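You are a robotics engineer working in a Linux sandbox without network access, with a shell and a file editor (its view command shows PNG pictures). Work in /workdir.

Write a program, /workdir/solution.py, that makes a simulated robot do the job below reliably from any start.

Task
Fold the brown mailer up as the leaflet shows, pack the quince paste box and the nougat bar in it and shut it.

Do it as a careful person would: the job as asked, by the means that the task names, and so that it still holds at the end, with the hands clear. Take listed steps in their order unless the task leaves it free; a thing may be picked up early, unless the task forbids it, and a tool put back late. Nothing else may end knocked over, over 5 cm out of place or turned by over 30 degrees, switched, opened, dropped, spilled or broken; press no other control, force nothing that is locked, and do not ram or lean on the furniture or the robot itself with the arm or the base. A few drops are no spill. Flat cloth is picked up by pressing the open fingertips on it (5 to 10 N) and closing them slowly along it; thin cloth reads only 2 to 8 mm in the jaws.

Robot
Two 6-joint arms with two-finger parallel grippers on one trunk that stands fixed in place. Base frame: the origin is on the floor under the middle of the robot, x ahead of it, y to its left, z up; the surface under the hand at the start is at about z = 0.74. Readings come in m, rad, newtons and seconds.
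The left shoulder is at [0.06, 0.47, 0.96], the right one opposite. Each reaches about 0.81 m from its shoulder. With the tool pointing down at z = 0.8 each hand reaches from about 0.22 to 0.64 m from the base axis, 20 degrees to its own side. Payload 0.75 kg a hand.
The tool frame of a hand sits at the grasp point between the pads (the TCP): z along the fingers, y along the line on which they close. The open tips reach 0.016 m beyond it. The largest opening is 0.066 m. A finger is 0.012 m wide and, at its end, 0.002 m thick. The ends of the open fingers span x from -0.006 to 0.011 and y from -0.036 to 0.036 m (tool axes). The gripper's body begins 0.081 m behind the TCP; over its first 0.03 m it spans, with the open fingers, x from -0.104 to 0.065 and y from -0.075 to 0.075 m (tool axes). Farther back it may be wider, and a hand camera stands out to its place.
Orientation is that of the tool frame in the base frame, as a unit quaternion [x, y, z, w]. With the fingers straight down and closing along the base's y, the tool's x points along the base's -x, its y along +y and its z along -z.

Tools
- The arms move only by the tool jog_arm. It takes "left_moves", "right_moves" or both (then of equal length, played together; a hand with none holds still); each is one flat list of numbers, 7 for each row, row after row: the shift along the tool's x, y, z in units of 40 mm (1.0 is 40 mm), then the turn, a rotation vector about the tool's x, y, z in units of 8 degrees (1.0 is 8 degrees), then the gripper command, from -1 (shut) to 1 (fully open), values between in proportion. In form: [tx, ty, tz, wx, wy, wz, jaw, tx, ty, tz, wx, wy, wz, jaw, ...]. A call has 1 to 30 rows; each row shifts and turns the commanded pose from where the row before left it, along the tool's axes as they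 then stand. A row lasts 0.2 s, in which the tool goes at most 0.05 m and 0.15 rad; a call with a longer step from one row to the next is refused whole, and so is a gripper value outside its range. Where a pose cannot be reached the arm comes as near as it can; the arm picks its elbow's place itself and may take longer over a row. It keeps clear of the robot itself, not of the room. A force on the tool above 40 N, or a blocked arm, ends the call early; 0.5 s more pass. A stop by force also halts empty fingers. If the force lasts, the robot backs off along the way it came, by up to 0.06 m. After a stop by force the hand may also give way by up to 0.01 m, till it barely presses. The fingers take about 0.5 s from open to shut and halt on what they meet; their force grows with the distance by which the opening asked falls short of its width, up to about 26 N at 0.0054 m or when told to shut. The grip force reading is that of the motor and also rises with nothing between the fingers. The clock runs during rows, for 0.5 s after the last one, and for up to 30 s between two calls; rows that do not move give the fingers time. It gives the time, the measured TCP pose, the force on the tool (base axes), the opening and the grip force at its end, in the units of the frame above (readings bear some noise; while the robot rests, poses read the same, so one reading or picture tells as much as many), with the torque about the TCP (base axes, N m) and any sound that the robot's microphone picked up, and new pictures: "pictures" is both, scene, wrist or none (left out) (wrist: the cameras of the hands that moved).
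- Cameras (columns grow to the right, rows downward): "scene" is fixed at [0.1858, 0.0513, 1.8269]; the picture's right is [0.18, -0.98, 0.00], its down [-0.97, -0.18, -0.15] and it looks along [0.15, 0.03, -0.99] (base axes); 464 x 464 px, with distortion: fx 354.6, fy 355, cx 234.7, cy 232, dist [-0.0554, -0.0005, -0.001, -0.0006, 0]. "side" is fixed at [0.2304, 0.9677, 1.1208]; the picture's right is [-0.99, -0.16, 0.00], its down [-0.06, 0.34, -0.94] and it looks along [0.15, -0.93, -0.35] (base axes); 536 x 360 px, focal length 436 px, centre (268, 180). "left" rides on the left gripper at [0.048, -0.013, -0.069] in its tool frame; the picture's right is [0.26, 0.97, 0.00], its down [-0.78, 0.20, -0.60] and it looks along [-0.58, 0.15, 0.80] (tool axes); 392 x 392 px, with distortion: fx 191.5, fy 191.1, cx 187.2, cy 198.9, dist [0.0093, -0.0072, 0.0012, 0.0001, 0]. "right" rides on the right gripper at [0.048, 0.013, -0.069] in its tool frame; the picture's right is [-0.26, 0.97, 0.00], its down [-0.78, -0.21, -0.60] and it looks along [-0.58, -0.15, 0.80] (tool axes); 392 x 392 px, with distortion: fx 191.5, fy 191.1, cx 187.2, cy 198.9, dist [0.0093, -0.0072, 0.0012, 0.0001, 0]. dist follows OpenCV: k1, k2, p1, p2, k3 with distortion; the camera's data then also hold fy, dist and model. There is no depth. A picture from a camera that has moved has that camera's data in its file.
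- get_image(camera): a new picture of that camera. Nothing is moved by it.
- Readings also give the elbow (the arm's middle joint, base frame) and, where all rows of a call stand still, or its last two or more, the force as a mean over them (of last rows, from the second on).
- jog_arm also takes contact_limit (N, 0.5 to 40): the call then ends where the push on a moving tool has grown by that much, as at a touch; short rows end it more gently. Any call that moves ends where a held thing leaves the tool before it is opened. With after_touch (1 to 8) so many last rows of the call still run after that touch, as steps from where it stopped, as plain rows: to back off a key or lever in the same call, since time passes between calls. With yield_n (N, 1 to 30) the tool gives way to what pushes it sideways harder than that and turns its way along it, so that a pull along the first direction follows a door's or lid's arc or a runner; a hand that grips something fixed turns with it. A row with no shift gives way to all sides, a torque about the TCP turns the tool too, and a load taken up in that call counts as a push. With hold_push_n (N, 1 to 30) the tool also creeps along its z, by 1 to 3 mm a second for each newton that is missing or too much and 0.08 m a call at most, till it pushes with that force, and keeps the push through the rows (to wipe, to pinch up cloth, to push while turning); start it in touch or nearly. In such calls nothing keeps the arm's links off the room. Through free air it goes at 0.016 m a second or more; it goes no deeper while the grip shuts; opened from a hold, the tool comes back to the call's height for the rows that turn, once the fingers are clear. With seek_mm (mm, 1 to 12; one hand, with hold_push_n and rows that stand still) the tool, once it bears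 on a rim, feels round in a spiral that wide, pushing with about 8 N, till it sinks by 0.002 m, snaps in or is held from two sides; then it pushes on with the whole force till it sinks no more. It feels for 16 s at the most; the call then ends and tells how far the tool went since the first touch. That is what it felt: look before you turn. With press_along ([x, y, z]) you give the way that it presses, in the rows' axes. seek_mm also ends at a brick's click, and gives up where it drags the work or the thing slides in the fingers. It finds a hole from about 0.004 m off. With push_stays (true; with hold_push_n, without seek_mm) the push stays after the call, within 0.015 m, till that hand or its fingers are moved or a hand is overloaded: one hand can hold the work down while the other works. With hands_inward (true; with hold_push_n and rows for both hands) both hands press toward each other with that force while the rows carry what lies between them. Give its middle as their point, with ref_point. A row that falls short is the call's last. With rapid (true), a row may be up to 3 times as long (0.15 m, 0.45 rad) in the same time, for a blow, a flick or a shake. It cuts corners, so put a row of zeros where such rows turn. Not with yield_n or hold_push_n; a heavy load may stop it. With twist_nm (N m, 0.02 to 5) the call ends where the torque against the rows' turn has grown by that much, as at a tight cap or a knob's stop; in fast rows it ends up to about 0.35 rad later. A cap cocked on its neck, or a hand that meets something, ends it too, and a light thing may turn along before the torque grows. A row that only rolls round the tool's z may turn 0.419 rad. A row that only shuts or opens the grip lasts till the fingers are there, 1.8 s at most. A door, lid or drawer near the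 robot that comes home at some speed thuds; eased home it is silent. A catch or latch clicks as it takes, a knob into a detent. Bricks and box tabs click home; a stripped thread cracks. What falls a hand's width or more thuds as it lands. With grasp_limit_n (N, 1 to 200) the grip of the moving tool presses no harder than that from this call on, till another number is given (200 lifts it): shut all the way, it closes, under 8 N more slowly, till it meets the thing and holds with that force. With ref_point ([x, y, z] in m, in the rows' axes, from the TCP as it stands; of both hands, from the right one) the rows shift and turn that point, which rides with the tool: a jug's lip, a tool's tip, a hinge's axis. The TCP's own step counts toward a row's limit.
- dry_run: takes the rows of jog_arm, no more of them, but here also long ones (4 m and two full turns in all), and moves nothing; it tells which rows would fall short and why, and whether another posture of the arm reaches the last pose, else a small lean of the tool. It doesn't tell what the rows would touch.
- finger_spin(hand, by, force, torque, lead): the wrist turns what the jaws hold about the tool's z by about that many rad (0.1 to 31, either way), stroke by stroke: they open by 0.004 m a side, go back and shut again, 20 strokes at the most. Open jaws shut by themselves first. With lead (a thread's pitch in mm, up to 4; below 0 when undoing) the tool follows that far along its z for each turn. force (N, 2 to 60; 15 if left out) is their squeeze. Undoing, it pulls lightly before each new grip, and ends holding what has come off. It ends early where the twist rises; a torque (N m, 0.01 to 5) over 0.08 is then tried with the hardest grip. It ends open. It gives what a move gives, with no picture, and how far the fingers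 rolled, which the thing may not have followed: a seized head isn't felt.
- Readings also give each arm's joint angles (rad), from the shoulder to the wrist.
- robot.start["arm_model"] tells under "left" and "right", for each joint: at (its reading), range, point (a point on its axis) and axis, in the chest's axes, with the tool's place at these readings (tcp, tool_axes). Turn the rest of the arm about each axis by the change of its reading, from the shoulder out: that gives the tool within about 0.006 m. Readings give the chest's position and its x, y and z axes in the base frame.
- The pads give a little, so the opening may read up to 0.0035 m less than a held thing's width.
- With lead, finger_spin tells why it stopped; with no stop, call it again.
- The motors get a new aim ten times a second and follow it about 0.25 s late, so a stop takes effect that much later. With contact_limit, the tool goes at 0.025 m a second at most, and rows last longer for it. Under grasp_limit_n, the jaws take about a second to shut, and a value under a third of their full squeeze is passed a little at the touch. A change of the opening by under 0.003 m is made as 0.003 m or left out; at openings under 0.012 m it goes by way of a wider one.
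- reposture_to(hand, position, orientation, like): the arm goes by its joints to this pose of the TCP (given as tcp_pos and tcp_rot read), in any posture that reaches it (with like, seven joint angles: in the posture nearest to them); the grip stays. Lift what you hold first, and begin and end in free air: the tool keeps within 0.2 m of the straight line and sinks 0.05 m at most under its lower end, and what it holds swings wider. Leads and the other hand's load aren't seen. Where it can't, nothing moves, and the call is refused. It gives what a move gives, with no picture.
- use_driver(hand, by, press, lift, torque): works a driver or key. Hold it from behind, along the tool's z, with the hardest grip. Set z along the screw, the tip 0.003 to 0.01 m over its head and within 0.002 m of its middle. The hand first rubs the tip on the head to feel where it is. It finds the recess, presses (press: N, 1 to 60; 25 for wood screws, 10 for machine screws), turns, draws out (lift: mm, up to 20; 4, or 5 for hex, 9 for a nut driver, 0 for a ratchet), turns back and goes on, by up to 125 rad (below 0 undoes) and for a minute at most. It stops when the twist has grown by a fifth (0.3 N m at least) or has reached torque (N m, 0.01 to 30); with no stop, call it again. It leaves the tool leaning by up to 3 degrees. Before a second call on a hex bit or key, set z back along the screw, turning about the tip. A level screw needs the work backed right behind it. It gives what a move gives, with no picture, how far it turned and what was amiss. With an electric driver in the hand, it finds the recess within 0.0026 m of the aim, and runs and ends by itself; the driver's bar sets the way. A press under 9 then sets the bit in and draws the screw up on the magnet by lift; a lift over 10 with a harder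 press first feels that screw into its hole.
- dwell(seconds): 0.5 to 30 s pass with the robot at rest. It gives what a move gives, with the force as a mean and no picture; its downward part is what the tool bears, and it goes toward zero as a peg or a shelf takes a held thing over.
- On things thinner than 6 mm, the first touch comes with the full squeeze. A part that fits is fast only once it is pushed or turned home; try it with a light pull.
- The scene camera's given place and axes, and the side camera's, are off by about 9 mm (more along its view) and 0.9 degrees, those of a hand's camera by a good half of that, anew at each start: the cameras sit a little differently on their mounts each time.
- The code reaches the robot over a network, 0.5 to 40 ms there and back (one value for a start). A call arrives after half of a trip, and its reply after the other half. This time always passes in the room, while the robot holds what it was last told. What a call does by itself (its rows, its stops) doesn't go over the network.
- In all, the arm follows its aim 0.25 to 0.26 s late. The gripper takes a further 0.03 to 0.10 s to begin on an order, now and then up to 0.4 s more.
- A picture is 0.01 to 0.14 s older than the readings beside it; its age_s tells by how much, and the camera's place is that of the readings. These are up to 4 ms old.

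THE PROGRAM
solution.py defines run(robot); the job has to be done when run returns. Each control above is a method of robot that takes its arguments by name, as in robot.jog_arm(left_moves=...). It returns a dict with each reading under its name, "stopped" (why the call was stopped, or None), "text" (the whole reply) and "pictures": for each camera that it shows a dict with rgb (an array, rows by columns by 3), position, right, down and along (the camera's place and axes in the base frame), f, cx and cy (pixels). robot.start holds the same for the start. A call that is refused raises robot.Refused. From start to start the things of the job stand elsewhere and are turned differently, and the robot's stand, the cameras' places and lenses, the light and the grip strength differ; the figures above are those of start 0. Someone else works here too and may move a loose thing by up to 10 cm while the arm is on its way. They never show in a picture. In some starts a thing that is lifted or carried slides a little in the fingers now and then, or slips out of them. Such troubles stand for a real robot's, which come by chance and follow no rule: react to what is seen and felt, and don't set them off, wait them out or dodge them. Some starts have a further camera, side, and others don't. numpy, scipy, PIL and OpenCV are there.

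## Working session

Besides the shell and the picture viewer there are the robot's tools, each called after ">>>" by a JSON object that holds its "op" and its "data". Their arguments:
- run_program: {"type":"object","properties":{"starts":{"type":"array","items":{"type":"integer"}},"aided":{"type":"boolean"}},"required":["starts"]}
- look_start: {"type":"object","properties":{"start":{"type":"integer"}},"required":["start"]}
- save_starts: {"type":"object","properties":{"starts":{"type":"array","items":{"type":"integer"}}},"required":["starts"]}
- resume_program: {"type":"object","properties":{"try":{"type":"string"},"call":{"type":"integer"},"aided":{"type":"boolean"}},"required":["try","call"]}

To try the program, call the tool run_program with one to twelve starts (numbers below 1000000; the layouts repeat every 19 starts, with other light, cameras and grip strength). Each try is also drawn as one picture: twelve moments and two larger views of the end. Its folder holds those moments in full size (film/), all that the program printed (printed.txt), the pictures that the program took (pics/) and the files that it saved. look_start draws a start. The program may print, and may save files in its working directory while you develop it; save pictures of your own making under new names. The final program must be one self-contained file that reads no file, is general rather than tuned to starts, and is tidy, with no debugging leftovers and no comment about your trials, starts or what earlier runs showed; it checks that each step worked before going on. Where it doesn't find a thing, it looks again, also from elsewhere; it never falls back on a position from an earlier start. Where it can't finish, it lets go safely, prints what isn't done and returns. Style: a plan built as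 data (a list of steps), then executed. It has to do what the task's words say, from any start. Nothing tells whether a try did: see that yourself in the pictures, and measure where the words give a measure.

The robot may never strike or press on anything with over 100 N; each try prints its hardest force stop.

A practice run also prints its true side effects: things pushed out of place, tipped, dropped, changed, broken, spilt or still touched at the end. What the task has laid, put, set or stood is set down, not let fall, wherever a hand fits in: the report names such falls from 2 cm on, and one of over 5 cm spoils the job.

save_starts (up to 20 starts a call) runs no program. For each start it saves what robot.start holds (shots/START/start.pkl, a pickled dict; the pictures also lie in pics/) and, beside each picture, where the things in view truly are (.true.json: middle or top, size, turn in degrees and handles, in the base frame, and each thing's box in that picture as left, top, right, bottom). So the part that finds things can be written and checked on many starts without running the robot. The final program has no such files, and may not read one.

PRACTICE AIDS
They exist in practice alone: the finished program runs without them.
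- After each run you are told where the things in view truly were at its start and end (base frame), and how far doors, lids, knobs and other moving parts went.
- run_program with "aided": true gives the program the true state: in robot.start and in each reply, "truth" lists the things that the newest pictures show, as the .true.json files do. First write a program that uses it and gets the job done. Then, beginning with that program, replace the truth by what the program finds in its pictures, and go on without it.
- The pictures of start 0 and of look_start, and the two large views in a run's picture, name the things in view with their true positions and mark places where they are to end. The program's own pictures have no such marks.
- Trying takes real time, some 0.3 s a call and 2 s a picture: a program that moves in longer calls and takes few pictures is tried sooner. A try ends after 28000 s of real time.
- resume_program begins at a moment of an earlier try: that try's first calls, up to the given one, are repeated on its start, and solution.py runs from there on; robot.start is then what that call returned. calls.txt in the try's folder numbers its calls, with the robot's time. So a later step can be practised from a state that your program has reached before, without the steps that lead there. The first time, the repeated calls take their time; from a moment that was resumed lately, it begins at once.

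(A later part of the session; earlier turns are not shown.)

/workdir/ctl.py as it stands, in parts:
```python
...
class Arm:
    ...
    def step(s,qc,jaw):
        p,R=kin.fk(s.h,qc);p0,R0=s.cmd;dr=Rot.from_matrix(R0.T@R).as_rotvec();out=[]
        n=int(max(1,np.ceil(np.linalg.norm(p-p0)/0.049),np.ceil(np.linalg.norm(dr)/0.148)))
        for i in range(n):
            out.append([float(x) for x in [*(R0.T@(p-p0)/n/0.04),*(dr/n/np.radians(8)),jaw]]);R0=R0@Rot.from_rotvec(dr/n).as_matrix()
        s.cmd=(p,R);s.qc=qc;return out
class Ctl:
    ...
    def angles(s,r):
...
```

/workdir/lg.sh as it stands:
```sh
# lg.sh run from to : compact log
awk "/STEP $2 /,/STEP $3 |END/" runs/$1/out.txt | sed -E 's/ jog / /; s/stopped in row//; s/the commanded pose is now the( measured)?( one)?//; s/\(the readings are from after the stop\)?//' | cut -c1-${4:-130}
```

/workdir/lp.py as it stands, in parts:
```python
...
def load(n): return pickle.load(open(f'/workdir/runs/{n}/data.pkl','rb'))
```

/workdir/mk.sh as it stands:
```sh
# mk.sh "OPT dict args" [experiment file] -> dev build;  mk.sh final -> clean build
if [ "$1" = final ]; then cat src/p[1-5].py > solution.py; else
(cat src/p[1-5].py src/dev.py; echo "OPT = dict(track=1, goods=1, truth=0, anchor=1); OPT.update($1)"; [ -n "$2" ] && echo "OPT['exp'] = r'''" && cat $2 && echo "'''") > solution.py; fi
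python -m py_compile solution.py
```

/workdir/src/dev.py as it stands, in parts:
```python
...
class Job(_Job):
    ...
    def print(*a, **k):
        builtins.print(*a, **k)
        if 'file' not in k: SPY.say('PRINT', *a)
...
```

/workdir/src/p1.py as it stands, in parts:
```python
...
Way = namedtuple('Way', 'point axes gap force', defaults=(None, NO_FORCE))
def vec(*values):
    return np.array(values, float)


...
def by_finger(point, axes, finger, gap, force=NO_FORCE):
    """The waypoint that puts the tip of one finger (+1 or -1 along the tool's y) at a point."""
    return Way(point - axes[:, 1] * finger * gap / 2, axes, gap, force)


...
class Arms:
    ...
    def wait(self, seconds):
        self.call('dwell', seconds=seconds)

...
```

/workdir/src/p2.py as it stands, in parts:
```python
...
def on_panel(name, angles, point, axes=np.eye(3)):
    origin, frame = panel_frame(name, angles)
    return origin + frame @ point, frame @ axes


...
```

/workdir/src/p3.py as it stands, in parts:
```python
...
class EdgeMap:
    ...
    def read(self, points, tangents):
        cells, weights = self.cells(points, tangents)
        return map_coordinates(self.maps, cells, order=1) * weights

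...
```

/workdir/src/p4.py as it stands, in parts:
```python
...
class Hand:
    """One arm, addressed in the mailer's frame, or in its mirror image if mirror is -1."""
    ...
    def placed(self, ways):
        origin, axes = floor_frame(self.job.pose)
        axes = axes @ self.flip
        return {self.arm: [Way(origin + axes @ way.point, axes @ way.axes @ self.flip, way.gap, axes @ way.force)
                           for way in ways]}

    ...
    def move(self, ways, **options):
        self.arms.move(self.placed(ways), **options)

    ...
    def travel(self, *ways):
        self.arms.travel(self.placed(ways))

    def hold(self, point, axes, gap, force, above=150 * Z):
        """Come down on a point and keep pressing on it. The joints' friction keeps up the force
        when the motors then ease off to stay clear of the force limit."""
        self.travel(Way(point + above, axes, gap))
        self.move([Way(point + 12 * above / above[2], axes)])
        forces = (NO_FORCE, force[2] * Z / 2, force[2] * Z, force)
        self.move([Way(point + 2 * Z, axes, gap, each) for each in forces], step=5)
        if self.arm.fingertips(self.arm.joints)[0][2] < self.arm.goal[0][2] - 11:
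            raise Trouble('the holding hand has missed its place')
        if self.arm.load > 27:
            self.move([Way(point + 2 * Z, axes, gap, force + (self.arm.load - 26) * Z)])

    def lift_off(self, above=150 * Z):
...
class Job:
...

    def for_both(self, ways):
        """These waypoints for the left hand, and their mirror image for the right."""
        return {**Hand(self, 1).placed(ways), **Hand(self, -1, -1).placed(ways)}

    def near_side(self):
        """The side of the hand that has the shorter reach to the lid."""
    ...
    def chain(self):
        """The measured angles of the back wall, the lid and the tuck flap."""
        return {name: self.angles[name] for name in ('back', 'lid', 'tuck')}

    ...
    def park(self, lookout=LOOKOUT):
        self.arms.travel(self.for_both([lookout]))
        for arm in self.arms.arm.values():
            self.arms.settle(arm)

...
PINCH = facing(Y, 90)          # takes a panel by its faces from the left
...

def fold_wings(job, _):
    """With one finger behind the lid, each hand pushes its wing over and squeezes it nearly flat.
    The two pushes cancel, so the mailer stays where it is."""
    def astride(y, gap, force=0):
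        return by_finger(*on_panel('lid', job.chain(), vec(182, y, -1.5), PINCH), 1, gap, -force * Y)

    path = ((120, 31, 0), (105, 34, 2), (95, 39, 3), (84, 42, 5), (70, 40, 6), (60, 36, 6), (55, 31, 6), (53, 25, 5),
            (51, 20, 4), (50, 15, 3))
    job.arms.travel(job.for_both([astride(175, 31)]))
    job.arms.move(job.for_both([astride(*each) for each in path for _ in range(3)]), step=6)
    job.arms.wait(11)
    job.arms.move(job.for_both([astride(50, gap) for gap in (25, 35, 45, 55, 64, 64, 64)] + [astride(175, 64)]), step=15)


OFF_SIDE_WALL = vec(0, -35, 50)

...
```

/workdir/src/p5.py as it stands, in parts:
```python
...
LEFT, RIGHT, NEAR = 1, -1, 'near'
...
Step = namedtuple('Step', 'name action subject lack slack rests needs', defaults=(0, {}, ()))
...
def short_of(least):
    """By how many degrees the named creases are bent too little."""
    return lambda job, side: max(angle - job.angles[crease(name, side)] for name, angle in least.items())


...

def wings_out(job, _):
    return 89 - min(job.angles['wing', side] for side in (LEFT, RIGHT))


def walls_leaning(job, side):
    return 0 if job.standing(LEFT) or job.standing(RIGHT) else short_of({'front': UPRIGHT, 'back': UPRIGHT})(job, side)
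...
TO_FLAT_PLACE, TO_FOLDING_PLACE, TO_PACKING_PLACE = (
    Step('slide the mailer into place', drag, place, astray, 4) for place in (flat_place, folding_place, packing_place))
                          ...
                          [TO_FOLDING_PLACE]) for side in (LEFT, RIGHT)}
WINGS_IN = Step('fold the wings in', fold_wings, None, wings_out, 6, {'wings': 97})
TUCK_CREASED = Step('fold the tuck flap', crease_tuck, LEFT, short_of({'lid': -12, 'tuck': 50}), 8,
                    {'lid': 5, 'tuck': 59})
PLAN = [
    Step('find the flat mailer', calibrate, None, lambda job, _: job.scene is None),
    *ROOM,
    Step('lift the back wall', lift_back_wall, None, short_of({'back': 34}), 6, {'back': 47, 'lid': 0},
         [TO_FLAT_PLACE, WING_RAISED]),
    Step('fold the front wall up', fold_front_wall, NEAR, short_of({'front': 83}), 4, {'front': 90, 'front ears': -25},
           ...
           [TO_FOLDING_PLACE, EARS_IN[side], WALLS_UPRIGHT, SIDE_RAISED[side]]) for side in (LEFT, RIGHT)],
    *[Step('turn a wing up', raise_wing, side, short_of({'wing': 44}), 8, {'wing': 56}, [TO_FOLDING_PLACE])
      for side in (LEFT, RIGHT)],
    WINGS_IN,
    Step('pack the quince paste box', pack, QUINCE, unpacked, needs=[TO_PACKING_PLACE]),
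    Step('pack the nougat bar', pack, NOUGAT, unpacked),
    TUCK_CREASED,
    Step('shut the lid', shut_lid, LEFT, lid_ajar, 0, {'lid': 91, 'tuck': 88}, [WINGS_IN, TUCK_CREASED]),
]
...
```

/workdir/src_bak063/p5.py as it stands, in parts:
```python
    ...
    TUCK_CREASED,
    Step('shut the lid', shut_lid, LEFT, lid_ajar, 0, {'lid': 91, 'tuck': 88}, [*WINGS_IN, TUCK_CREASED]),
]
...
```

```bash
cd /workdir && for s in 23 26 25; do echo "== $s"; sh lg.sh 064_start$s 11 13 170 | grep -v " rep " | head -42; done
```

```text
== 23
STEP 11 turn a wing up call 431 t=1155
  432 1168s L[-5,21,151] e[0.1,0.9,0.9] F8 w0 | 
  433 1170s L[-8,22,9] e[-2.9,1.5,-3.1] F3 w0 | 
  434 1172s L[-7,21,3] e[-2.5,1.2,0.9] F31 w0 dP[2, -1, 0] | 
  435 1172s L[-8,21,3] e[-2.6,1.1,0.9] F25 w0 dP[2, -1, 0] | 
  436 1175s R[129,-186,128] e[-0.7,-1.3,-0.4] F9 w43 dP[2, -1, 0] | 
  437 1176s R[103,-106,103] e[0.2,0.7,-1.4] F2 w43 dP[2, -2, 0] | 
  438 1178s R[103,-106,103] e[0.7,1.0,-1.3] F7 w2 dP[2, -2, 0] | 
  439 1184s R[86,-79,123] e[-0.0,0.9,0.2] F9 w2 dP[2, -2, 0] | wR=93
  440 1192s dwe dP[2, -2, 0] | 
  441 1195s R[89,-96,120] e[0.0,0.4,0.1] F9 w2 dP[2, -2, 0] | wR=55
  442 1197s R[79,-130,175] e[1.0,-1.1,0.7] F7 w23 dP[2, -2, 0] | 
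  443 1199s L[-6,18,153] e[-1.2,-2.2,0.9] F4 w0 dP[2, -2, 0] | 
  444 1203s L[51,214,214] e[0.8,-0.8,-1.2] F6 w66 R[50,-217,216] e[-0.1,-1.5,0.9] F6 w66 dP[2, -2, 0] | 
SEEN [375.   18.    1.4] F=90 B=90 L=-48 feL=90 beL=90 wL=57 oL=92 tL=89 iL=90 feR=89 beR=90 wR=56 oR=92 tR=93 iR=94 9s
DIFF [-1.1  0.7 -0.1] iR=94/89
STEP 12 fold the wings in call 449 t=1204
  450 1217s L[93,175,115] e[-1.2,-0.1,-1.1] F3 w31 R[92,-175,114] e[-2.4,0.1,-1.9] F3 w31 | 
  451 1224s L[89,66,120] e[-10.7,15.5,10.2] F7 w39 R[88,-65,120] e[-11.8,-15.4,9.8] F7 w42 dP[-1, -13, -1] | wL=97 L=-48 wR=129
  452 1227s L[98,46,112] e[-2.1,-3.9,1.9] F6 w16 R[98,-46,110] e[-2.0,4.0,0.4] F8 w15 dP[0, -31, 0] | wL=112 wR=166
  453 1239s dwe dP[1, -32, 0] | 
  454 1243s L[83,175,129] e[-0.7,-0.2,0.7] F7 w64 R[82,-175,129] e[-1.1,0.1,1.1] F7 w64 dP[-8, -61, 7] | wL=66 wR=99
  455 1246s L[49,214,216] e[-0.8,-1.3,1.2] F6 w64 R[51,-213,217] e[1.2,1.8,1.7] F7 w64 dP[-8, -61, 7] | 
SEEN [366.  -41.    8.4] F=90 B=90 L=-46 feL=90 beL=90 wL=66 oL=92 tL=89 iL=90 feR=89 beR=90 wR=102 oR=92 tR=93 iR=94 49s
DIFF [-0.5  1.6 -0.1] iR=94/89
  461 1280s L[92,175,115] e[-1.5,0.1,-1.6] F3 w31 R[92,-176,116] e[-1.1,-1.0,-0.5] F3 w31 | 
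  462 1287s L[87,66,121] e[-12.0,15.6,10.0] F6 w42 R[88,-63,120] e[-11.0,-13.4,8.3] F8 w39 dP[-3, -16, -2] | wL=93 wR=136
  463 1291s L[95,46,112] e[-4.2,-3.7,0.4] F7 w15 R[96,-44,112] e[-2.2,5.8,0.5] F7 w15 dP[2, -62, 10] | wL=66 wR=162
  464 1302s dwe dP[3, -62, 10] | 
  465 1306s L[80,174,127] e[-2.1,-1.0,-1.5] F6 w64 R[83,-174,131] e[0.9,1.2,2.2] F5 w64 dP[-2, -73, 10] | wR=99
  466 1310s L[50,214,215] e[-0.0,-1.3,-0.1] F6 w64 R[49,-215,216] e[-0.7,-0.1,0.8] F6 w64 dP[-2, -73, 10] | 
SEEN [ 363.5 -111.5   19.1] F=90 B=89 L=-44 feL=90 beL=90 wL=66 oL=92 tL=89 iL=90 feR=89 beR=90 wR=102 oR=92 tR=93 iR=94 48s
DIFF [-0.4  2.   0.6] iR=94/89
  472 1346s L[92,176,116] e[-1.0,0.8,-1.6] F3 w31 R[92,-175,117] e[-0.7,-0.2,-0.2] F5 w31 dP[0, -2, -1] | 
  473 1353s L[89,67,123] e[-9.7,17.2,11.1] F6 w39 R[88,-62,122] e[-11.0,-11.6,10.6] F7 w39 dP[1, -14, -2] | wL=92 wR=135
  474 1357s L[97,48,114] e[-1.6,-1.6,2.4] F6 w15 R[99,-45,111] e[0.2,5.5,-0.9] F4 w14 dP[20, -59, 9] | wL=66 wR=163
  475 1368s dwe dP[20, -59, 9] | 
  476 1372s L[80,175,129] e[-1.8,0.3,0.2] F7 w64 R[81,-174,127] e[-0.3,0.7,-2.0] F7 w64 dP[15, -73, 7] | wR=99
  477 1377s L[50,215,215] e[-0.4,-0.0,0.1] F6 w64 R[50,-214,216] e[0.3,0.5,1.0] F8 w64 dP[15, -73, 7] | 
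SEEN [ 378.  -181.5   26.9] F=88 B=90 L=-45 feL=90 beL=90 wL=64 oL=92 tL=89 iL=90 feR=89 beR=90 wR=103 oR=92 tR=93 iR=94 47s
DIFF [-0.2  3.2  0.4] iR=94/89
PRINT fold the wings in: the right hand cannot reach its place
== 26
STEP 11 turn a wing up call 462 t=1256
  463 1270s L[-6,19,150] e[-1.1,-0.6,-0.2] F7 w0 | 
  464 1272s L[-6,20,11] e[-1.2,0.4,-1.2] F2 w0 | 
  465 1273s L[-6,21,3] e[-1.4,1.0,1.0] F32 w0 | 
  466 1274s L[-6,21,3] e[-1.5,0.9,1.0] F27 w0 | 
  467 1277s R[128,-187,129] e[-0.4,-2.3,0.1] F9 w43 | 
  468 1278s R[99,-107,104] e[-2.3,0.5,-1.0] F2 w43 | 
  469 1280s R[99,-106,101] e[-2.5,0.6,-3.7] F3 w2 | 
  470 1286s R[83,-78,121] e[-2.2,2.0,-2.2] F10 w2 | wR=94
  471 1294s dwe | 
  472 1297s R[86,-95,118] e[-2.1,1.3,-2.2] F10 w2 | wR=56
  473 1299s R[77,-128,175] e[1.6,0.2,1.0] F7 w23 | 
  474 1301s L[-7,19,154] e[-1.8,-0.9,1.7] F3 w0 | 
  475 1305s L[51,215,215] e[1.3,-0.4,0.4] F7 w66 R[50,-217,215] e[-0.4,-1.9,-0.2] F4 w66 | 
SEEN [375.    7.5   2. ] F=91 B=90 L=-46 feL=92 beL=90 wL=56 oL=91 tL=88 iL=90 feR=90 beR=90 wR=52 oR=91 tR=89 iR=87 11s
STEP 12 fold the wings in call 480 t=1307
  481 1321s L[93,173,116] e[-1.2,-1.6,-0.1] F3 w31 R[93,-176,116] e[-1.2,-0.6,-0.2] F3 w31 | 
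  482 1328s L[89,66,119] e[-10.7,16.1,8.5] F6 w40 R[89,-65,121] e[-10.5,-15.4,10.0] F8 w39 dP[2, 7, 1] | wL=126 wR=101
  483 1332s L[98,45,110] e[-1.6,-4.5,-0.2] F2 w15 R[97,-46,110] e[-2.6,4.5,-0.3] F2 w15 STOP  16 (right hand): the held thing left the tool; the commanded pose is now th 
  484 1333s L[96,47,109] e[-3.2,-2.7,-1.9] F6 w15 R[96,-48,110] e[-3.1,1.5,-0.4] F5 w15 dP[0, 25, 0] | wR=124
  485 1344s dwe dP[2, 27, 0] | wR=117
  486 1348s L[82,174,126] e[-0.4,-0.8,-2.2] F7 w64 R[82,-174,126] e[-0.5,1.5,-2.2] F8 w64 dP[-6, 43, -2] | wL=98 wR=72
  487 1351s L[50,214,213] e[-0.5,-1.2,-2.0] F6 w64 R[51,-213,213] e[1.2,1.6,-1.8] F7 w64 dP[-6, 43, -2] | 
SEEN [368.5  50.   -0.3] F=91 B=90 L=-46 feL=92 beL=90 wL=100 oL=91 tL=88 iL=90 feR=90 beR=90 wR=74 oR=91 tR=89 iR=87 14s
  493 1370s L[93,177,116] e[-0.4,2.0,-0.9] F2 w31 R[93,-177,116] e[-0.9,-2.2,-0.5] F2 w31 | 
  494 1376s L[86,65,120] e[-12.8,15.1,8.9] F6 w39 R[86,-65,120] e[-13.5,-15.2,9.4] F7 w39 dP[-5, 15, 2] | wL=135 wR=91
  495 1380s L[99,46,111] e[-0.4,-3.7,0.0] F7 w15 R[95,-46,111] e[-4.6,4.1,0.2] F8 w15 dP[-3, 59, -10] | wL=163 wR=71
  496 1392s dwe dP[-2, 60, -10] | 
  497 1396s L[81,173,130] e[-1.1,-1.6,1.5] F7 w64 R[81,-175,129] e[-0.8,0.5,0.3] F7 w64 dP[-5, 70, -5] | wL=98 L=-46
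  498 1399s L[51,215,216] e[1.1,0.0,0.5] F7 w64 R[50,-213,216] e[0.3,2.0,1.3] F7 w64 dP[-5, 70, -5] | 
SEEN [362.5 118.   -5.5] F=90 B=89 L=-44 T=5 feL=92 beL=90 wL=100 oL=91 tL=88 iL=90 feR=90 beR=90 wR=74 oR=91 tR=89 iR=87 48s
DIFF [-0.7 -1.9 -0.2] T=5/0
  504 1435s L[93,175,118] e[-0.2,0.2,0.6] F2 w31 R[93,-175,117] e[0.1,0.2,-0.6] F2 w31 | 
  505 1441s L[88,65,121] e[-11.1,15.0,9.5] F6 w39 R[86,-67,121] e[-13.3,-17.1,9.5] F9 w39 dP[-2, 15, 1] | wL=133 wR=90
  506 1445s L[97,46,111] e[-1.4,-4.0,-1.0] F7 w15 R[94,-48,111] e[-4.7,2.5,-0.9] F8 w15 dP[1, 46, -4] | wL=164 wR=78
  507 1457s dwe dP[2, 46, -4] | 
  508 1460s L[81,176,128] e[-0.8,1.0,-0.7] F6 w64 R[80,-175,130] e[-1.9,0.2,1.3] F8 w64 dP[-3, 60, -7] | wL=98 wR=71
  509 1464s L[51,215,215] e[0.6,0.3,0.1] F7 w64 R[50,-214,216] e[-0.4,1.4,0.9] F7 w64 dP[-3, 60, -7] | 
SEEN [358.5 176.5 -12.3] F=91 B=89 L=-44 T=5 feL=92 beL=90 wL=100 oL=91 tL=88 iL=90 feR=90 beR=90 wR=74 oR=91 tR=89 iR=87 41s
DIFF [-1.  -1.4  0. ] T=5/0
  515 1500s L[95,175,116] e[2.3,0.3,-1.4] F6 w31 R[92,-176,116] e[-0.3,-0.7,-1.6] F2 w31 | 
  516 1507s L[89,65,121] e[-9.8,14.6,8.9] F8 w39 R[86,-68,123] e[-12.3,-17.5,10.9] F8 w39 dP[1, 14, 1] | wL=133 wR=90
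== 25
STEP 11 turn a wing up call 420 t=1138
  421 1152s L[-4,21,150] e[1.5,0.7,-0.5] F9 w0 | 
  422 1154s L[-6,19,10] e[-1.2,-0.6,-1.7] F2 w0 | 
  423 1155s L[-6,19,3] e[-0.9,-1.1,1.5] F32 w0 | 
  424 1156s L[-6,19,3] e[-1.0,-1.1,1.5] F26 w0 | 
  425 1159s R[115,-183,146] e[0.7,-0.9,0.8] F5 w43 | 
  426 1160s R[99,-106,109] e[0.3,0.0,0.3] F7 w43 | 
  427 1162s R[100,-105,108] e[1.1,0.9,-0.5] F6 w2 | wR=12
  428 1167s R[85,-78,124] e[-0.5,2.0,1.0] F7 w2 | wR=93
  429 1176s dwe | 
  430 1178s R[88,-95,121] e[-1.0,1.1,0.9] F8 w2 | wR=56
  431 1180s R[79,-129,172] e[1.3,-0.5,-1.7] F7 w23 | 
  432 1182s L[-5,19,156] e[-0.3,-1.0,4.1] F3 w0 | 
  433 1186s L[51,215,215] e[1.3,-0.1,0.0] F6 w66 R[48,-216,213] e[-2.0,-0.9,-1.8] F6 w66 | 
SEEN [377.5 -19.5  -0.3] F=91 B=90 L=-49 T=4 feL=90 beL=90 wL=53 oL=90 tL=90 iL=87 feR=90 beR=90 wR=54 oR=92 tR=91 iR=84 9s
DIFF [-0.5 -1.1  0. ] iR=84/89
STEP 12 fold the wings in call 438 t=1188
  439 1200s L[94,175,114] e[-0.8,0.3,-1.5] F2 w31 R[93,-173,116] e[-1.6,1.6,0.4] F3 w31 | 
  440 1206s L[90,66,118] e[-10.1,16.4,9.2] F7 w39 R[90,-66,119] e[-10.3,-16.3,9.9] F7 w42 | wL=118 wR=114
  441 1210s L[98,47,109] e[-2.3,-3.0,-0.4] F5 w16 R[99,-48,110] e[-1.6,2.2,0.4] F6 w14 dP[0, 9, -1] | wL=164 wR=156
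  442 1222s dwe dP[1, 10, 0] | 
  443 1226s L[83,174,127] e[-1.3,-1.1,-0.2] F7 w64 R[82,-176,127] e[-1.9,-1.2,-1.1] F7 w64 dP[2, 16, 0] | wL=98 wR=93
  444 1229s L[50,215,215] e[0.1,-0.3,0.3] F6 w64 R[50,-216,215] e[0.2,-0.7,-0.3] F7 w64 dP[2, 16, 0] | 
SEEN [378.5  -4.   -0.5] F=90 B=90 L=-47 T=2 feL=90 beL=90 wL=100 oL=90 tL=90 iL=87 feR=90 beR=90 wR=97 oR=92 tR=91 iR=84 14s
DIFF [-0.6 -0.6 -0.2] iR=84/89
STEP 13 pack the quince paste box call 449 t=1230
```

```bash
cd /workdir && sh lg.sh 064_start24 9 10 190 | grep -v " rep " | head -40; for s in 16 24 27 28 29; do echo "== $s"; sh lg.sh 064_start$s 12 13 170 | grep -v " rep " | cut -c1-8,60-; done
```

```text
STEP 9 roll a side wall in call 349 t=949
NEED raise a side wall call 349
  350 975s L[7,57,158] e[6.6,19.6,8.1] F9 w14 | 
  351 976s L[1,37,150] e[1.0,-0.5,0.2] F9 w14 | 
  352 978s L[-2,39,11] e[-1.8,1.5,-0.9] F2 w14 | 
  353 980s L[-1,38,5] e[-1.3,0.5,2.7] F28 w14 | 
  354 980s L[-1,37,5] e[-1.2,0.5,2.6] F32 w14 | 
  355 985s R[1,-200,153] e[0.7,-0.9,-0.1] F2 w66 | 
  356 986s R[-1,-197,14] e[-0.9,-0.5,-0.3] F3 w66 | 
  357 990s R[1,-189,3] e[0.6,-1.4,1.4] F23 w66 | 
  358 991s R[2,-189,2] e[1.8,-32.1,-53.0] F6 w66 STOP  3 (left hand): the force on the tool passed its limit at 40 N (the readings | 
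PRINT raise a side wall:  3 (left hand): the force on the tool passed its limit at 40 N ; 
  359 994s L[-1,67,117] e[-0.7,1.8,-4.1] F4 w28 dP[0, 2, 1] | 
  360 995s L[0,66,187] e[0.4,0.8,-2.9] F4 w28 dP[0, 2, 1] | 
  361 997s R[1,-197,121] e[-1.7,-1.5,-1.1] F4 w66 dP[0, 2, 1] | 
  362 998s R[1,-197,190] e[-1.6,-1.4,-0.0] F4 w66 dP[0, 2, 1] | 
  363 1005s L[45,197,209] e[-5.4,-18.0,-6.0] F7 w66 R[48,-217,214] e[-1.7,-1.6,-1.3] F6 w66 dP[0, 2, 1] | 
  364 1006s L[51,215,212] e[0.8,-0.2,-3.0] F7 w66 R[48,-217,214] e[-1.7,-1.7,-1.2] F5 w66 dP[0, 2, 1] | 
SEEN [384.5 -19.5  -2.6] F=88 B=91 L=-48 T=2 feL=92 beL=90 oL=91 tL=90 iL=88 feR=88 beR=85 wR=12 iR=2 10s
NEED slide the mailer into place call 369
  370 1021s R[-5,-1,149] e[-0.3,-0.9,-1.1] F12 w66 | 
  371 1023s R[-6,0,13] e[-0.9,-0.2,0.6] F4 w66 | 
  372 1024s R[-6,0,2] e[-1.3,-0.3,0.3] F26 w65 | 
  373 1026s R[-19,4,2] e[-4.3,-0.4,-0.1] F12 w66 dP[-10, 6, 1] | 
  374 1028s R[-5,-2,152] e[0.8,-2.5,-0.4] F4 w66 | 
  375 1032s L[50,215,216] e[0.5,-0.2,1.0] F7 w66 R[50,-215,214] e[0.3,0.2,-0.6] F8 w66 | 
SEEN [374.5 -15.5  -2.3] F=89 B=90 L=-48 T=4 feL=92 beL=90 oL=91 tL=90 iL=88 feR=88 beR=85 wR=13 7s
  381 1047s L[6,58,159] e[5.7,20.8,8.7] F8 w14 dP[0, 2, 0] | 
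  382 1048s L[0,37,152] e[0.4,-0.3,1.7] F8 w14 dP[0, 2, 0] | 
  383 1050s L[-1,37,11] e[-1.4,0.0,-0.7] F2 w14 dP[0, 2, 0] | 
  384 1052s L[-2,36,5] e[-2.3,-0.6,2.7] F34 w14 | 
  385 1052s L[-2,36,5] e[-2.3,-0.6,2.6] F31 w14 | 
  386 1057s R[1,-199,152] e[0.9,-0.1,-0.5] F2 w66 | 
  387 1058s R[-2,-198,16] e[-2.0,-1.0,1.0] F3 w66 | 
  388 1062s R[0,-190,3] e[0.5,-1.8,1.4] F21 w66 | 
  389 1066s R[1,-158,58] e[1.0,-0.5,2.8] F7 w66 | iR=52 tR=9
  390 1068s R[0,-198,44] e[-0.2,-0.9,0.2] F7 w66 | iR=23 tR=-0
  391 1069s R[2,-198,163] e[1.9,-0.9,-0.5] F4 w66 | 
  392 1072s L[0,37,153] e[0.1,0.2,0.7] F3 w14 | 
  393 1078s L[44,194,208] e[-5.6,-21.1,-7.2] F8 w66 R[51,-215,215] e[0.6,-0.4,-0.1] F6 w66 | 
== 16
STEP 12 
  439 115,116] e[-0.4,0.1,0.2] F2 w31 | 
  440 11119] e[-11.3,-14.9,9.5] F8 w39 | wR=117 wL=117
  441 11109] e[-1.1,3.6,-0.3] F8 w15 dP[-2, 6, 0] | wR=158 wL=165
  442 12
  443 12,128] e[0.1,1.6,-0.3] F7 w64 dP[-1, 12, 0] | wR=90 wL=99
  444 12215] e[1.8,1.2,0.3] F8 w64 dP[-1, 12, 0] | 
SEEN [3802 oL=91 tL=89 iL=90 feR=90 beR=90 wR=92 oR=91 tR=91 iR=87 13s
STEP 13 
== 24
STEP 12 
  482 135,117] e[-2.2,0.0,0.1] F3 w31 | 
  483 13121] e[-10.1,-16.5,9.7] F8 w42 dP[-2, -7, 0] | wR=121 wL=106
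  484 1312] e[-1.0,2.4,0.9] F8 w16 dP[-3, -16, -1] | wR=167 wL=148
  485 13
  486 13129] e[-0.8,-0.6,-0.1] F8 w64 dP[-4, -27, 0] | wR=99 wL=88
  487 13,215] e[1.0,1.7,0.0] F9 w64 dP[-4, -27, 0] | 
SEEN [379 oL=91 tL=90 iL=88 feR=89 beR=90 wR=102 oR=92 tR=90 iR=87 13s
STEP 13 
== 27
STEP 12 
  472 126,116] e[-1.2,-1.2,-1.0] F2 w31 | 
  473 12,121] e[-10.2,-16.5,9.9] F7 w39 | wL=115 wR=116
  474 12110] e[-0.8,2.8,-0.4] F4 w16 dP[-1, 3, 1] | wL=164 wR=160
  475 13
  476 13129] e[-0.9,-0.5,-0.1] F7 w64 dP[0, 5, 1] | wL=99 wR=94
  477 13215] e[1.2,0.6,0.5] F7 w64 dP[0, 5, 1] | 
SEEN [3701 oL=92 tL=88 iL=88 feR=90 beR=90 wR=99 oR=91 tR=90 iR=88 14s
DIFF [-0
STEP 13 
== 28
STEP 12 
  457 12,115] e[-0.8,-0.6,-0.6] F2 w31 | 
  458 12119] e[-10.6,-16.1,9.5] F8 w42 | wR=116 L=-48 wL=113
  459 12110] e[-1.2,4.0,0.0] F7 w15 dP[1, -11, -1] | wR=166 wL=151
  460 12
  461 12,128] e[-0.4,0.1,0.2] F7 w64 dP[1, -24, 0] | wR=98 wL=87
  462 12,215] e[0.8,0.6,0.4] F7 w64 dP[1, -24, 0] | 
SEEN [37 wL=88 oL=91 tL=90 iL=86 feR=90 beR=90 wR=101 oR=91 tR=94 iR=83 14s
DIFF [-1
  468 12,116] e[-1.2,0.4,-0.6] F3 w31 | 
  469 13,118] e[2.4,-30.1,7.7] F21 w39 dP[4, 0, 0] | L=-40 wL=94
  470 1381,108] e[29.1,-30.6,-2.8] F28 w15 dP[17, 0, 0] | wR=102 L=-36 wL=100
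  471 13
  472 13128] e[-0.3,0.6,-0.3] F7 w64 dP[4, -13, 1] | wR=98 L=-47 wL=87
  473 13215] e[1.1,0.6,-0.3] F7 w64 dP[4, -13, 1] | 
SEEN [37 wL=88 oL=91 tL=90 iL=86 feR=90 beR=90 wR=102 oR=91 tR=94 iR=83 13s
DIFF [-1
STEP 13 
== 29
STEP 12 
  446 12,116] e[-0.1,-0.6,-0.4] F3 w31 | 
  447 12120] e[-12.1,-14.9,9.6] F8 w39 dP[2, -4, 0] | wR=120 wL=108
  448 12110] e[-2.3,3.5,0.0] F8 w15 dP[0, 2, 0] | wR=160 wL=162
  449 12
  450 12,127] e[-0.7,0.1,-1.1] F8 w64 dP[2, 2, 0] | wR=94 wL=95
  451 1215] e[0.4,1.4,0.3] F7 w64 dP[2, 2, 0] | 
SEEN [377 oL=91 tL=89 iL=88 feR=90 beR=90 wR=96 oR=92 tR=89 iR=87 15s
STEP 13 
```

```bash
cd /workdir && sh lg.sh 064_start28 11 13 190 | grep -v " rep " | tail -22; sed -n 1,200p fake.py
```

```text
  450 1229s L[-5,20,153] e[-0.0,-0.4,0.8] F2 w0 | 
  451 1233s L[50,214,214] e[-0.1,-0.6,-1.4] F7 w66 R[49,-216,214] e[-0.9,-0.8,-1.2] F6 w66 | 
SEEN [371.  17.  -0.] F=90 B=90 L=-48 feL=90 beL=90 wL=53 oL=91 tL=90 iL=86 feR=90 beR=90 wR=52 oR=91 tR=94 iR=83 11s
DIFF [-0.9  0.  -0.5] iR=83/88
STEP 12 fold the wings in call 456 t=1234
  457 1248s L[93,176,114] e[-1.3,0.9,-1.4] F2 w30 R[94,-176,115] e[-0.8,-0.6,-0.6] F2 w31 | 
  458 1255s L[89,67,119] e[-10.6,16.9,9.2] F6 w42 R[89,-66,119] e[-10.6,-16.1,9.5] F8 w42 | wR=116 L=-48 wL=113
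  459 1259s L[98,47,109] e[-1.3,-2.5,-0.5] F7 w15 R[99,-46,110] e[-1.2,4.0,0.0] F7 w15 dP[1, -11, -1] | wR=166 wL=151
  460 1270s dwe dP[1, -12, -1] | 
  461 1274s L[82,176,127] e[-1.4,0.8,-0.7] F7 w64 R[83,-175,128] e[-0.4,0.1,0.2] F7 w64 dP[1, -24, 0] | wR=98 wL=87
  462 1277s L[50,216,214] e[-0.0,0.7,-0.6] F7 w64 R[51,-214,215] e[0.8,0.6,0.4] F7 w64 dP[1, -24, 0] | 
SEEN [370.5  -7.    0.7] F=90 B=89 L=-46 T=-4 feL=90 beL=90 wL=88 oL=91 tL=90 iL=86 feR=90 beR=90 wR=101 oR=91 tR=94 iR=83 14s
DIFF [-1.6  0.   0.3] iR=83/88
  468 1295s L[93,175,115] e[-1.6,0.4,-1.0] F2 w31 R[93,-175,116] e[-1.2,0.4,-0.6] F3 w31 | 
  469 1302s L[102,80,118] e[1.9,30.4,7.7] F21 w39 R[102,-80,118] e[2.4,-30.1,7.7] F21 w39 dP[4, 0, 0] | L=-40 wL=94
  470 1305s L[128,80,107] e[27.9,29.9,-2.8] F29 w15 R[129,-81,108] e[29.1,-30.6,-2.8] F28 w15 dP[17, 0, 0] | wR=102 L=-36 wL=100
  471 1317s dwe dP[17, -1, 0] | 
  472 1321s L[82,176,128] e[-1.0,0.8,0.1] F7 w64 R[83,-174,128] e[-0.3,0.6,-0.3] F7 w64 dP[4, -13, 1] | wR=98 L=-47 wL=87
  473 1324s L[50,216,215] e[-0.4,0.6,0.2] F6 w64 R[51,-214,215] e[1.1,0.6,-0.3] F7 w64 dP[4, -13, 1] | 
SEEN [373.  -18.5   1.5] F=90 B=90 L=-46 T=-4 feL=90 beL=90 wL=88 oL=91 tL=90 iL=86 feR=90 beR=90 wR=102 oR=91 tR=94 iR=83 13s
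DIFF [-1.2  1.5  0. ] iR=83/88
STEP 13 pack the quince paste box call 478 t=1325
"""kinematic stand-in: checks reach and clearance of the travels"""
import sys,pickle,geo
exec(''.join(open(f'/workdir/src/p{i}.py').read() for i in range(1,6)).replace('print(','say('))
GN={k:(k if isinstance(k,str) else {'front ear':'fear','back ear':'bear'}.get(k[0],k[0])+'LR'[k[1]<0]) for k in PANELS}
def say(*a): print('   !!',*a)
class R:
    Refused=KeyError;start=pickle.load(open('/workdir/shots/7/start.pkl','rb'))
class FA(Arms):
    def __init__(s,r): Arms.__init__(s,r);s.t=0;s.seg=[];s.trav=0;s.calls=0
    def call(s,*a,**k): s.t+=k.get('seconds',1)
    def travel(s,w): s.trav=1;Arms.travel(s,w);s.trav=0
    def view(s,a): return None
    def move(s,ways,step=30,sweep=7.5,**k):
        P={}
        for a,w in ways.items():
            qs=[];cf=a.command_for;a.command_for=lambda q,f,t:(qs.append(q),cf(q,f,t))[1]
            try: n=len(a.rows(a.stages(w,step,sweep)))
            finally: del a.command_for
            P[a]=qs;a.joints=a.aim;a.width=(max(a.gap,2) if a.gap>0 or a.width<30 or not hasattr(J,"last") or a.width!=J.last.size[1] else a.width)
            if k.get('grasp_limit_n')==20: a.width=J.last.size[1]
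        n=max(map(len,P.values()));s.t+=.2*n+.5;s.calls+=1;s.heard='click'
        for i in range(n): s.seg.append((s.trav,J.pose.copy(),{a:(P[a][min(i,len(P[a])-1)] if a in P else a.aim,a.gap,a in P) for a in s.arm.values()}))
def audit(name,A0,A1,lim=10):
    w={};reach=0;mar=9;seg=J.arms.seg;J.arms.seg=[]
    for i,(trav,pose,Q) in enumerate(seg):
        H={};o,M=floor_frame(pose)
        for a,(q,gap,mv) in Q.items():
            p,Rr=a.fingertips(q);H[a.name[0]]=(geo.solid((p,Rr,gap/33-1),a.side),mv)
            reach=max(reach,np.linalg.norm(a.chain(q)[0][4]-a.shoulder));mar=min(mar,(q-a.LIMITS[0]).min(),(a.LIMITS[1]-q).min(),q[4])
        if i%2: continue
        W={'deck':geo.cub(-200,180,-700,700,773,834),'leaf':np.array([(594+d+t,y,740+d) for d in(0,230) for y in(-300,300) for t in(0,99)],float)}
        if trav:
            A={GN[k]:v for k,v in (A0 if i<len(seg)*.45 else A1).items()};W.update({k:geo.slab(k,A)@M.T+o for k in geo.P});W['goods']=geo.cub(200,520,-700,700,700,759)
        for h,(S,mv) in H.items():
            if mv:
                for k,v in S.items():
                    for n,b in W.items():
                        d=geo.dist(v,b)
                        if d<w.get(h+k+'/'+n,(lim,))[0]: w[h+k+'/'+n]=(round(d),round(i/len(seg),2))
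        d=min((geo.dist(a,b),k+'|'+n) for k,a in H['l'][0].items() for n,b in H['r'][0].items())
        if d[0]<w.get('hands',(15,))[0]: w['hands']=(round(d[0]),d[1],round(i/len(seg),2))
    if w or reach>585 or mar<.15 or V: print(f'{name:32s} t={J.arms.t:.0f} reach {reach:.0f} margin {np.degrees(mar):.0f}',*[f'{k}{v}'.replace(' ','') for k,v in sorted(w.items(),key=lambda x:x[1][0])[:5]])
V=len(sys.argv)>5
J=Job(R());J.arms=FA(R());x0,y0=float(sys.argv[1]),float(sys.argv[2])
G={QUINCE:Place(vec(x0+40,y0-370,749.5),100,QUINCE.size),NOUGAT:Place(vec(x0+40,y0+400,749),-40,NOUGAT.size)}
def meas(arm,g,spot):
    J.last=G[g]
    if abs(arm.goal[0][1]-J.pose[1])<80 and arm.goal[0][2]>900: return Place(vec(J.pose[0]+g.slot,J.pose[1],752),90,g.size)
    if np.linalg.norm(arm.goal[0][:2]-G[g].middle[:2])>90 and getattr(J,'took',0)==g: G[g]=G[g]._replace(middle=vec(*arm.goal[0][:2],749))
    if arm.goal[0][2]<800: J.took=g
    return G[g]
J.measure=meas
YAW=float(sys.argv[3]);DP=vec(*eval(sys.argv[4]))
def look(e):
    if J.pending[0].startswith('slide'): J.pose=vec(*(J.pose[:2]+DP),YAW)
    J.park();J.angles={**J.angles,**e}
J.look=look
J.pose=TABLE_MIDDLE;J.park();J.pose=vec(330,np.clip(y0/2,-50,50),0)
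for x,y,z,*att in SURVEY:
    ways={}
    for side in(1,-1):
        way=Way(vec(x,y,z),lean(*att),OPEN);h=Hand(J,side,side);a=vec(50,240,150);ways.update(h.placed([Way(a,h.goal()[1]),Way(a,way.axes),way,way]))
    J.arms.travel(ways)
J.pose=vec(x0,y0,YAW);J.park();J.scene=1;audit('survey',J.angles,J.angles,45)
def wrap(st):
    def act(j,sub):
        A0=dict(j.angles);st.action(j,sub);j.pending=(st.name,A0)
        if st.action is fold_ears: j.angles.update(front=83,back=82)
    return st._replace(action=act,needs=[wrap(n) for n in st.needs])
_look=look
def look2(e): _look(e);audit(*J.pending,J.angles)
J.look=look2
for st in PLAN[1:]: carry_out(J,wrap(st))
print(J.arms.t,J.arms.calls)
```

```bash
cd /workdir && cat > loads.py <<'E'
import sys,pickle,re,glob,numpy as np,collections
out=collections.defaultdict(list)
for d in sorted(sum([glob.glob(f'runs/{r}*') for r in sys.argv[1:]],[])):
    S=pickle.load(open(d+'/snaps.pkl','rb'));cur=None;m={}
    for l in open(d+'/out.txt'):
        if l.startswith('STEP'): step=l.split(' call')[0][5:];cur=step
        elif l.startswith('NEED'): cur=l.split(' call')[0][5:]
        elif l.startswith('SEEN'):
            if cur in m: out[re.sub(r'^\d+ ','',cur)].append(m.pop(cur))
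            cur=step
        elif l.startswith('  ') and l.split()[0].isdigit() and int(l.split()[0]) in S:
            s=pickle.loads(S[int(l.split()[0])]);m[cur]=max(m.get(cur,0),*[a['load'] for a in s['arm'].values()])
for k,v in out.items(): print(k[:24].ljust(24),len(v),np.round(sorted(v)[::-1][:14]).astype(int),round(np.median(v)))
E
python loads.py 063 064
```

```text
find the flat mailer     32 [15 14 14 13 12 12 12 12 11 11 11 11 10 10] 9
make room beside the mai 32 [9 9 9 9 8 7 7 7 7 7 7 7 7 7] 7
slide the mailer into pl 71 [29 29 28 28 28 28 28 28 28 27 27 27 27 27] 26
raise a wing             16 [32 32 31 29 28 28 28 28 28 28 28 26 26 25] 28
lift the back wall       16 [38 37 37 37 37 36 35 35 35 35 35 34 34 33] 35
raise the front wall     16 [37 36 36 35 35 34 33 33 33 32 32 32 32 31] 33
fold the front wall up   20 [36 35 34 34 33 33 33 33 33 32 32 32 32 31] 32
fold the back wall up    17 [37 37 37 36 36 35 35 35 34 33 33 32 32 32] 34
fold the ears in         32 [31 31 31 31 31 31 30 30 30 30 30 30 30 30] 29
set the walls upright    16 [37 37 36 36 35 35 35 34 34 32 32 32 32 31] 34
raise a side wall        32 [38 38 35 35 35 34 34 34 34 34 33 33 33 33] 33
roll a side wall in      33 [37 36 36 35 35 35 35 35 35 35 35 35 34 34] 33
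fold a wing in           32 [39 37 37 37 37 36 36 36 36 36 35 35 34 34] 34
pack the quince paste bo 13 [13 11 11 11 11 11 11 11 11 10 10 10 10] 11
pack the nougat bar      14 [13 12 12 12 12 11 11 11 11 11 11 11 10  7] 11
fold the tuck flap       13 [19 19 19 19 18 18 18 18 18 18 18 17 17] 18
shut the lid             14 [24 19 19 19 19 19 18 18 18 18 18 18 18 18] 18
turn a wing up           16 [34 32 32 32 31 31 31 30 30 30 30 30 29 29] 30
fold the wings in        15 [29 10  9  9  9  8  8  8  8  8  8  8  8  8] 8
```

```bash
cd /workdir && cp -r src src_bak064 && python - <<'E'
import re
p=open('src/p4.py').read()
a=p.index('def fold_wings(job, _):');b=p.index('OFF_SIDE_WALL = ')
p=p[:a]+'''# Across the lid: the fingertips' place, how far the one is behind the lid and the other in front
# of it, and the push.
SQUEEZING = [(120, 6, 29, 0), (105, 6, 32, 2), (95, 6, 37, 3), (84, 6, 40, 5), (70, 4, 38, 6), (60, 1.5, 34, 6),
             (55, 1.5, 30, 6), (53, 1.5, 23, 5), (51, 1.5, 18, 4), (50, 1.5, 13, 3)]


def fold_wing(job, side):
    """With one finger behind the lid, the hand pushes the wing over and squeezes it nearly flat.
    The other hand bears the push at the root of the other wing, where it has no lever to bend it."""
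    work, other = Hand(job, side, side), Hand(job, -side, -side)
    root = 83.5 + 10.5 / np.tan(np.radians(max(job.angles['wing', -side], 40) + 18))

    def astride(y, behind, ahead, push):
        return by_finger(*on_panel('lid', job.chain(), vec(182, y, -behind), PINCH), 1, behind + ahead, -push * Y)

    def both(rows):
        return {**work.placed([astride(*row) for row in rows]),
                **other.placed([astride(root + max(y - 100, 0), 4, 12, push) for y, _, _, push in rows])}

    job.arms.travel(both([(175, 6, 29, 0)]))
    job.arms.move(both([row for row in SQUEEZING for _ in range(3)]), step=6)
    job.arms.wait(11)
    job.arms.move(both([(50, 1.5, ahead, 0) for ahead in (23, 33, 43, 53, 62, 62, 62)] + [(175, 3, 62, 0)]), step=15)


'''+p[b:]
p=p.replace('''        if self.arm.load > 27:
            self.move([Way(point + 2 * Z, axes, gap, force + (self.arm.load - 26) * Z)])
''','''        for limit in (27, 30):
            if self.arm.load > limit:
                force = force + (self.arm.load - 26) * Z
                self.move([Way(point + 2 * Z, axes, gap, force)])
''')
p=p.replace('''    def for_both(self, ways):
        """These waypoints for the left hand, and their mirror image for the right."""
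        return {**Hand(self, 1).placed(ways), **Hand(self, -1, -1).placed(ways)}

''','')
p=p.replace('''        self.arms.travel(self.for_both([lookout]))
''','''        self.arms.travel({**Hand(self, 1).placed([lookout]), **Hand(self, -1, -1).placed([lookout])})
''')
open('src/p4.py','w').write(p)
p=open('src/p5.py').read()
p=p.replace('''def wings_out(job, _):
    return 89 - min(job.angles['wing', side] for side in (LEFT, RIGHT))


''','')
p=p.replace('''WINGS_IN = Step('fold the wings in', fold_wings, None, wings_out, 6, {'wings': 97})
''','''WINGS_UP = [Step('turn a wing up', raise_wing, side, short_of({'wing': 44}), 8, {'wing': 56}, [TO_FOLDING_PLACE])
            for side in (LEFT, RIGHT)]
WINGS_IN = [Step('fold a wing in', fold_wing, side, short_of({'wing': 89}), 6, {'wing': 98}) for side in (LEFT, RIGHT)]
''')
p=p.replace('''    *[Step('turn a wing up', raise_wing, side, short_of({'wing': 44}), 8, {'wing': 56}, [TO_FOLDING_PLACE])
      for side in (LEFT, RIGHT)],
    WINGS_IN,
''','''    *WINGS_UP,
    *[step._replace(needs=[TO_FOLDING_PLACE, *WINGS_UP]) for step in WINGS_IN],
''')
p=p.replace("[WINGS_IN, TUCK_CREASED]","[*WINGS_IN, TUCK_CREASED]")
open('src/p5.py','w').write(p)
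E
grep -n "for_both\|wings" src/*.py; sh mk.sh "track=1,goods=1,truth=0" && python fake.py 330 0 3 4,-2 2>&1 | tail -8
```

```text
src/p5.py:169:def wings_flat(job, _):
src/p5.py:196:WING_RAISED = Step('raise a wing', pry_wing, NEAR, wings_flat, 1, {'wing': 11}, [TO_FLAT_PLACE])
survey                           t=74 reach 556 margin 20 lf+/goods(38,0.54) rf-/goods(38,0.54) ldummy/leaf(41,0.5) rdummy/leaf(41,0.5) ldummy/deck(43,0.42)
lift the back wall               t=166 reach 548 margin 16 rf-/lid(-27,0.47) rf-/tuck(-19,0.46) rrail/tuck(-19,0.46) rf+/lid(-9,0.46) rf-/wingR(-1,0.46)
fold the ears in                 t=378 reach 527 margin 13 lrail/deck(9,0.32)
roll a side wall in              t=605 reach 519 margin 23 hands(7,'rail|cam',0.73)
roll a side wall in              t=728 reach 518 margin 22 hands(8,'cam|rail',0.73)
slide the mailer into place      t=883 reach 590 margin 10
1061.6000000000006 320
```

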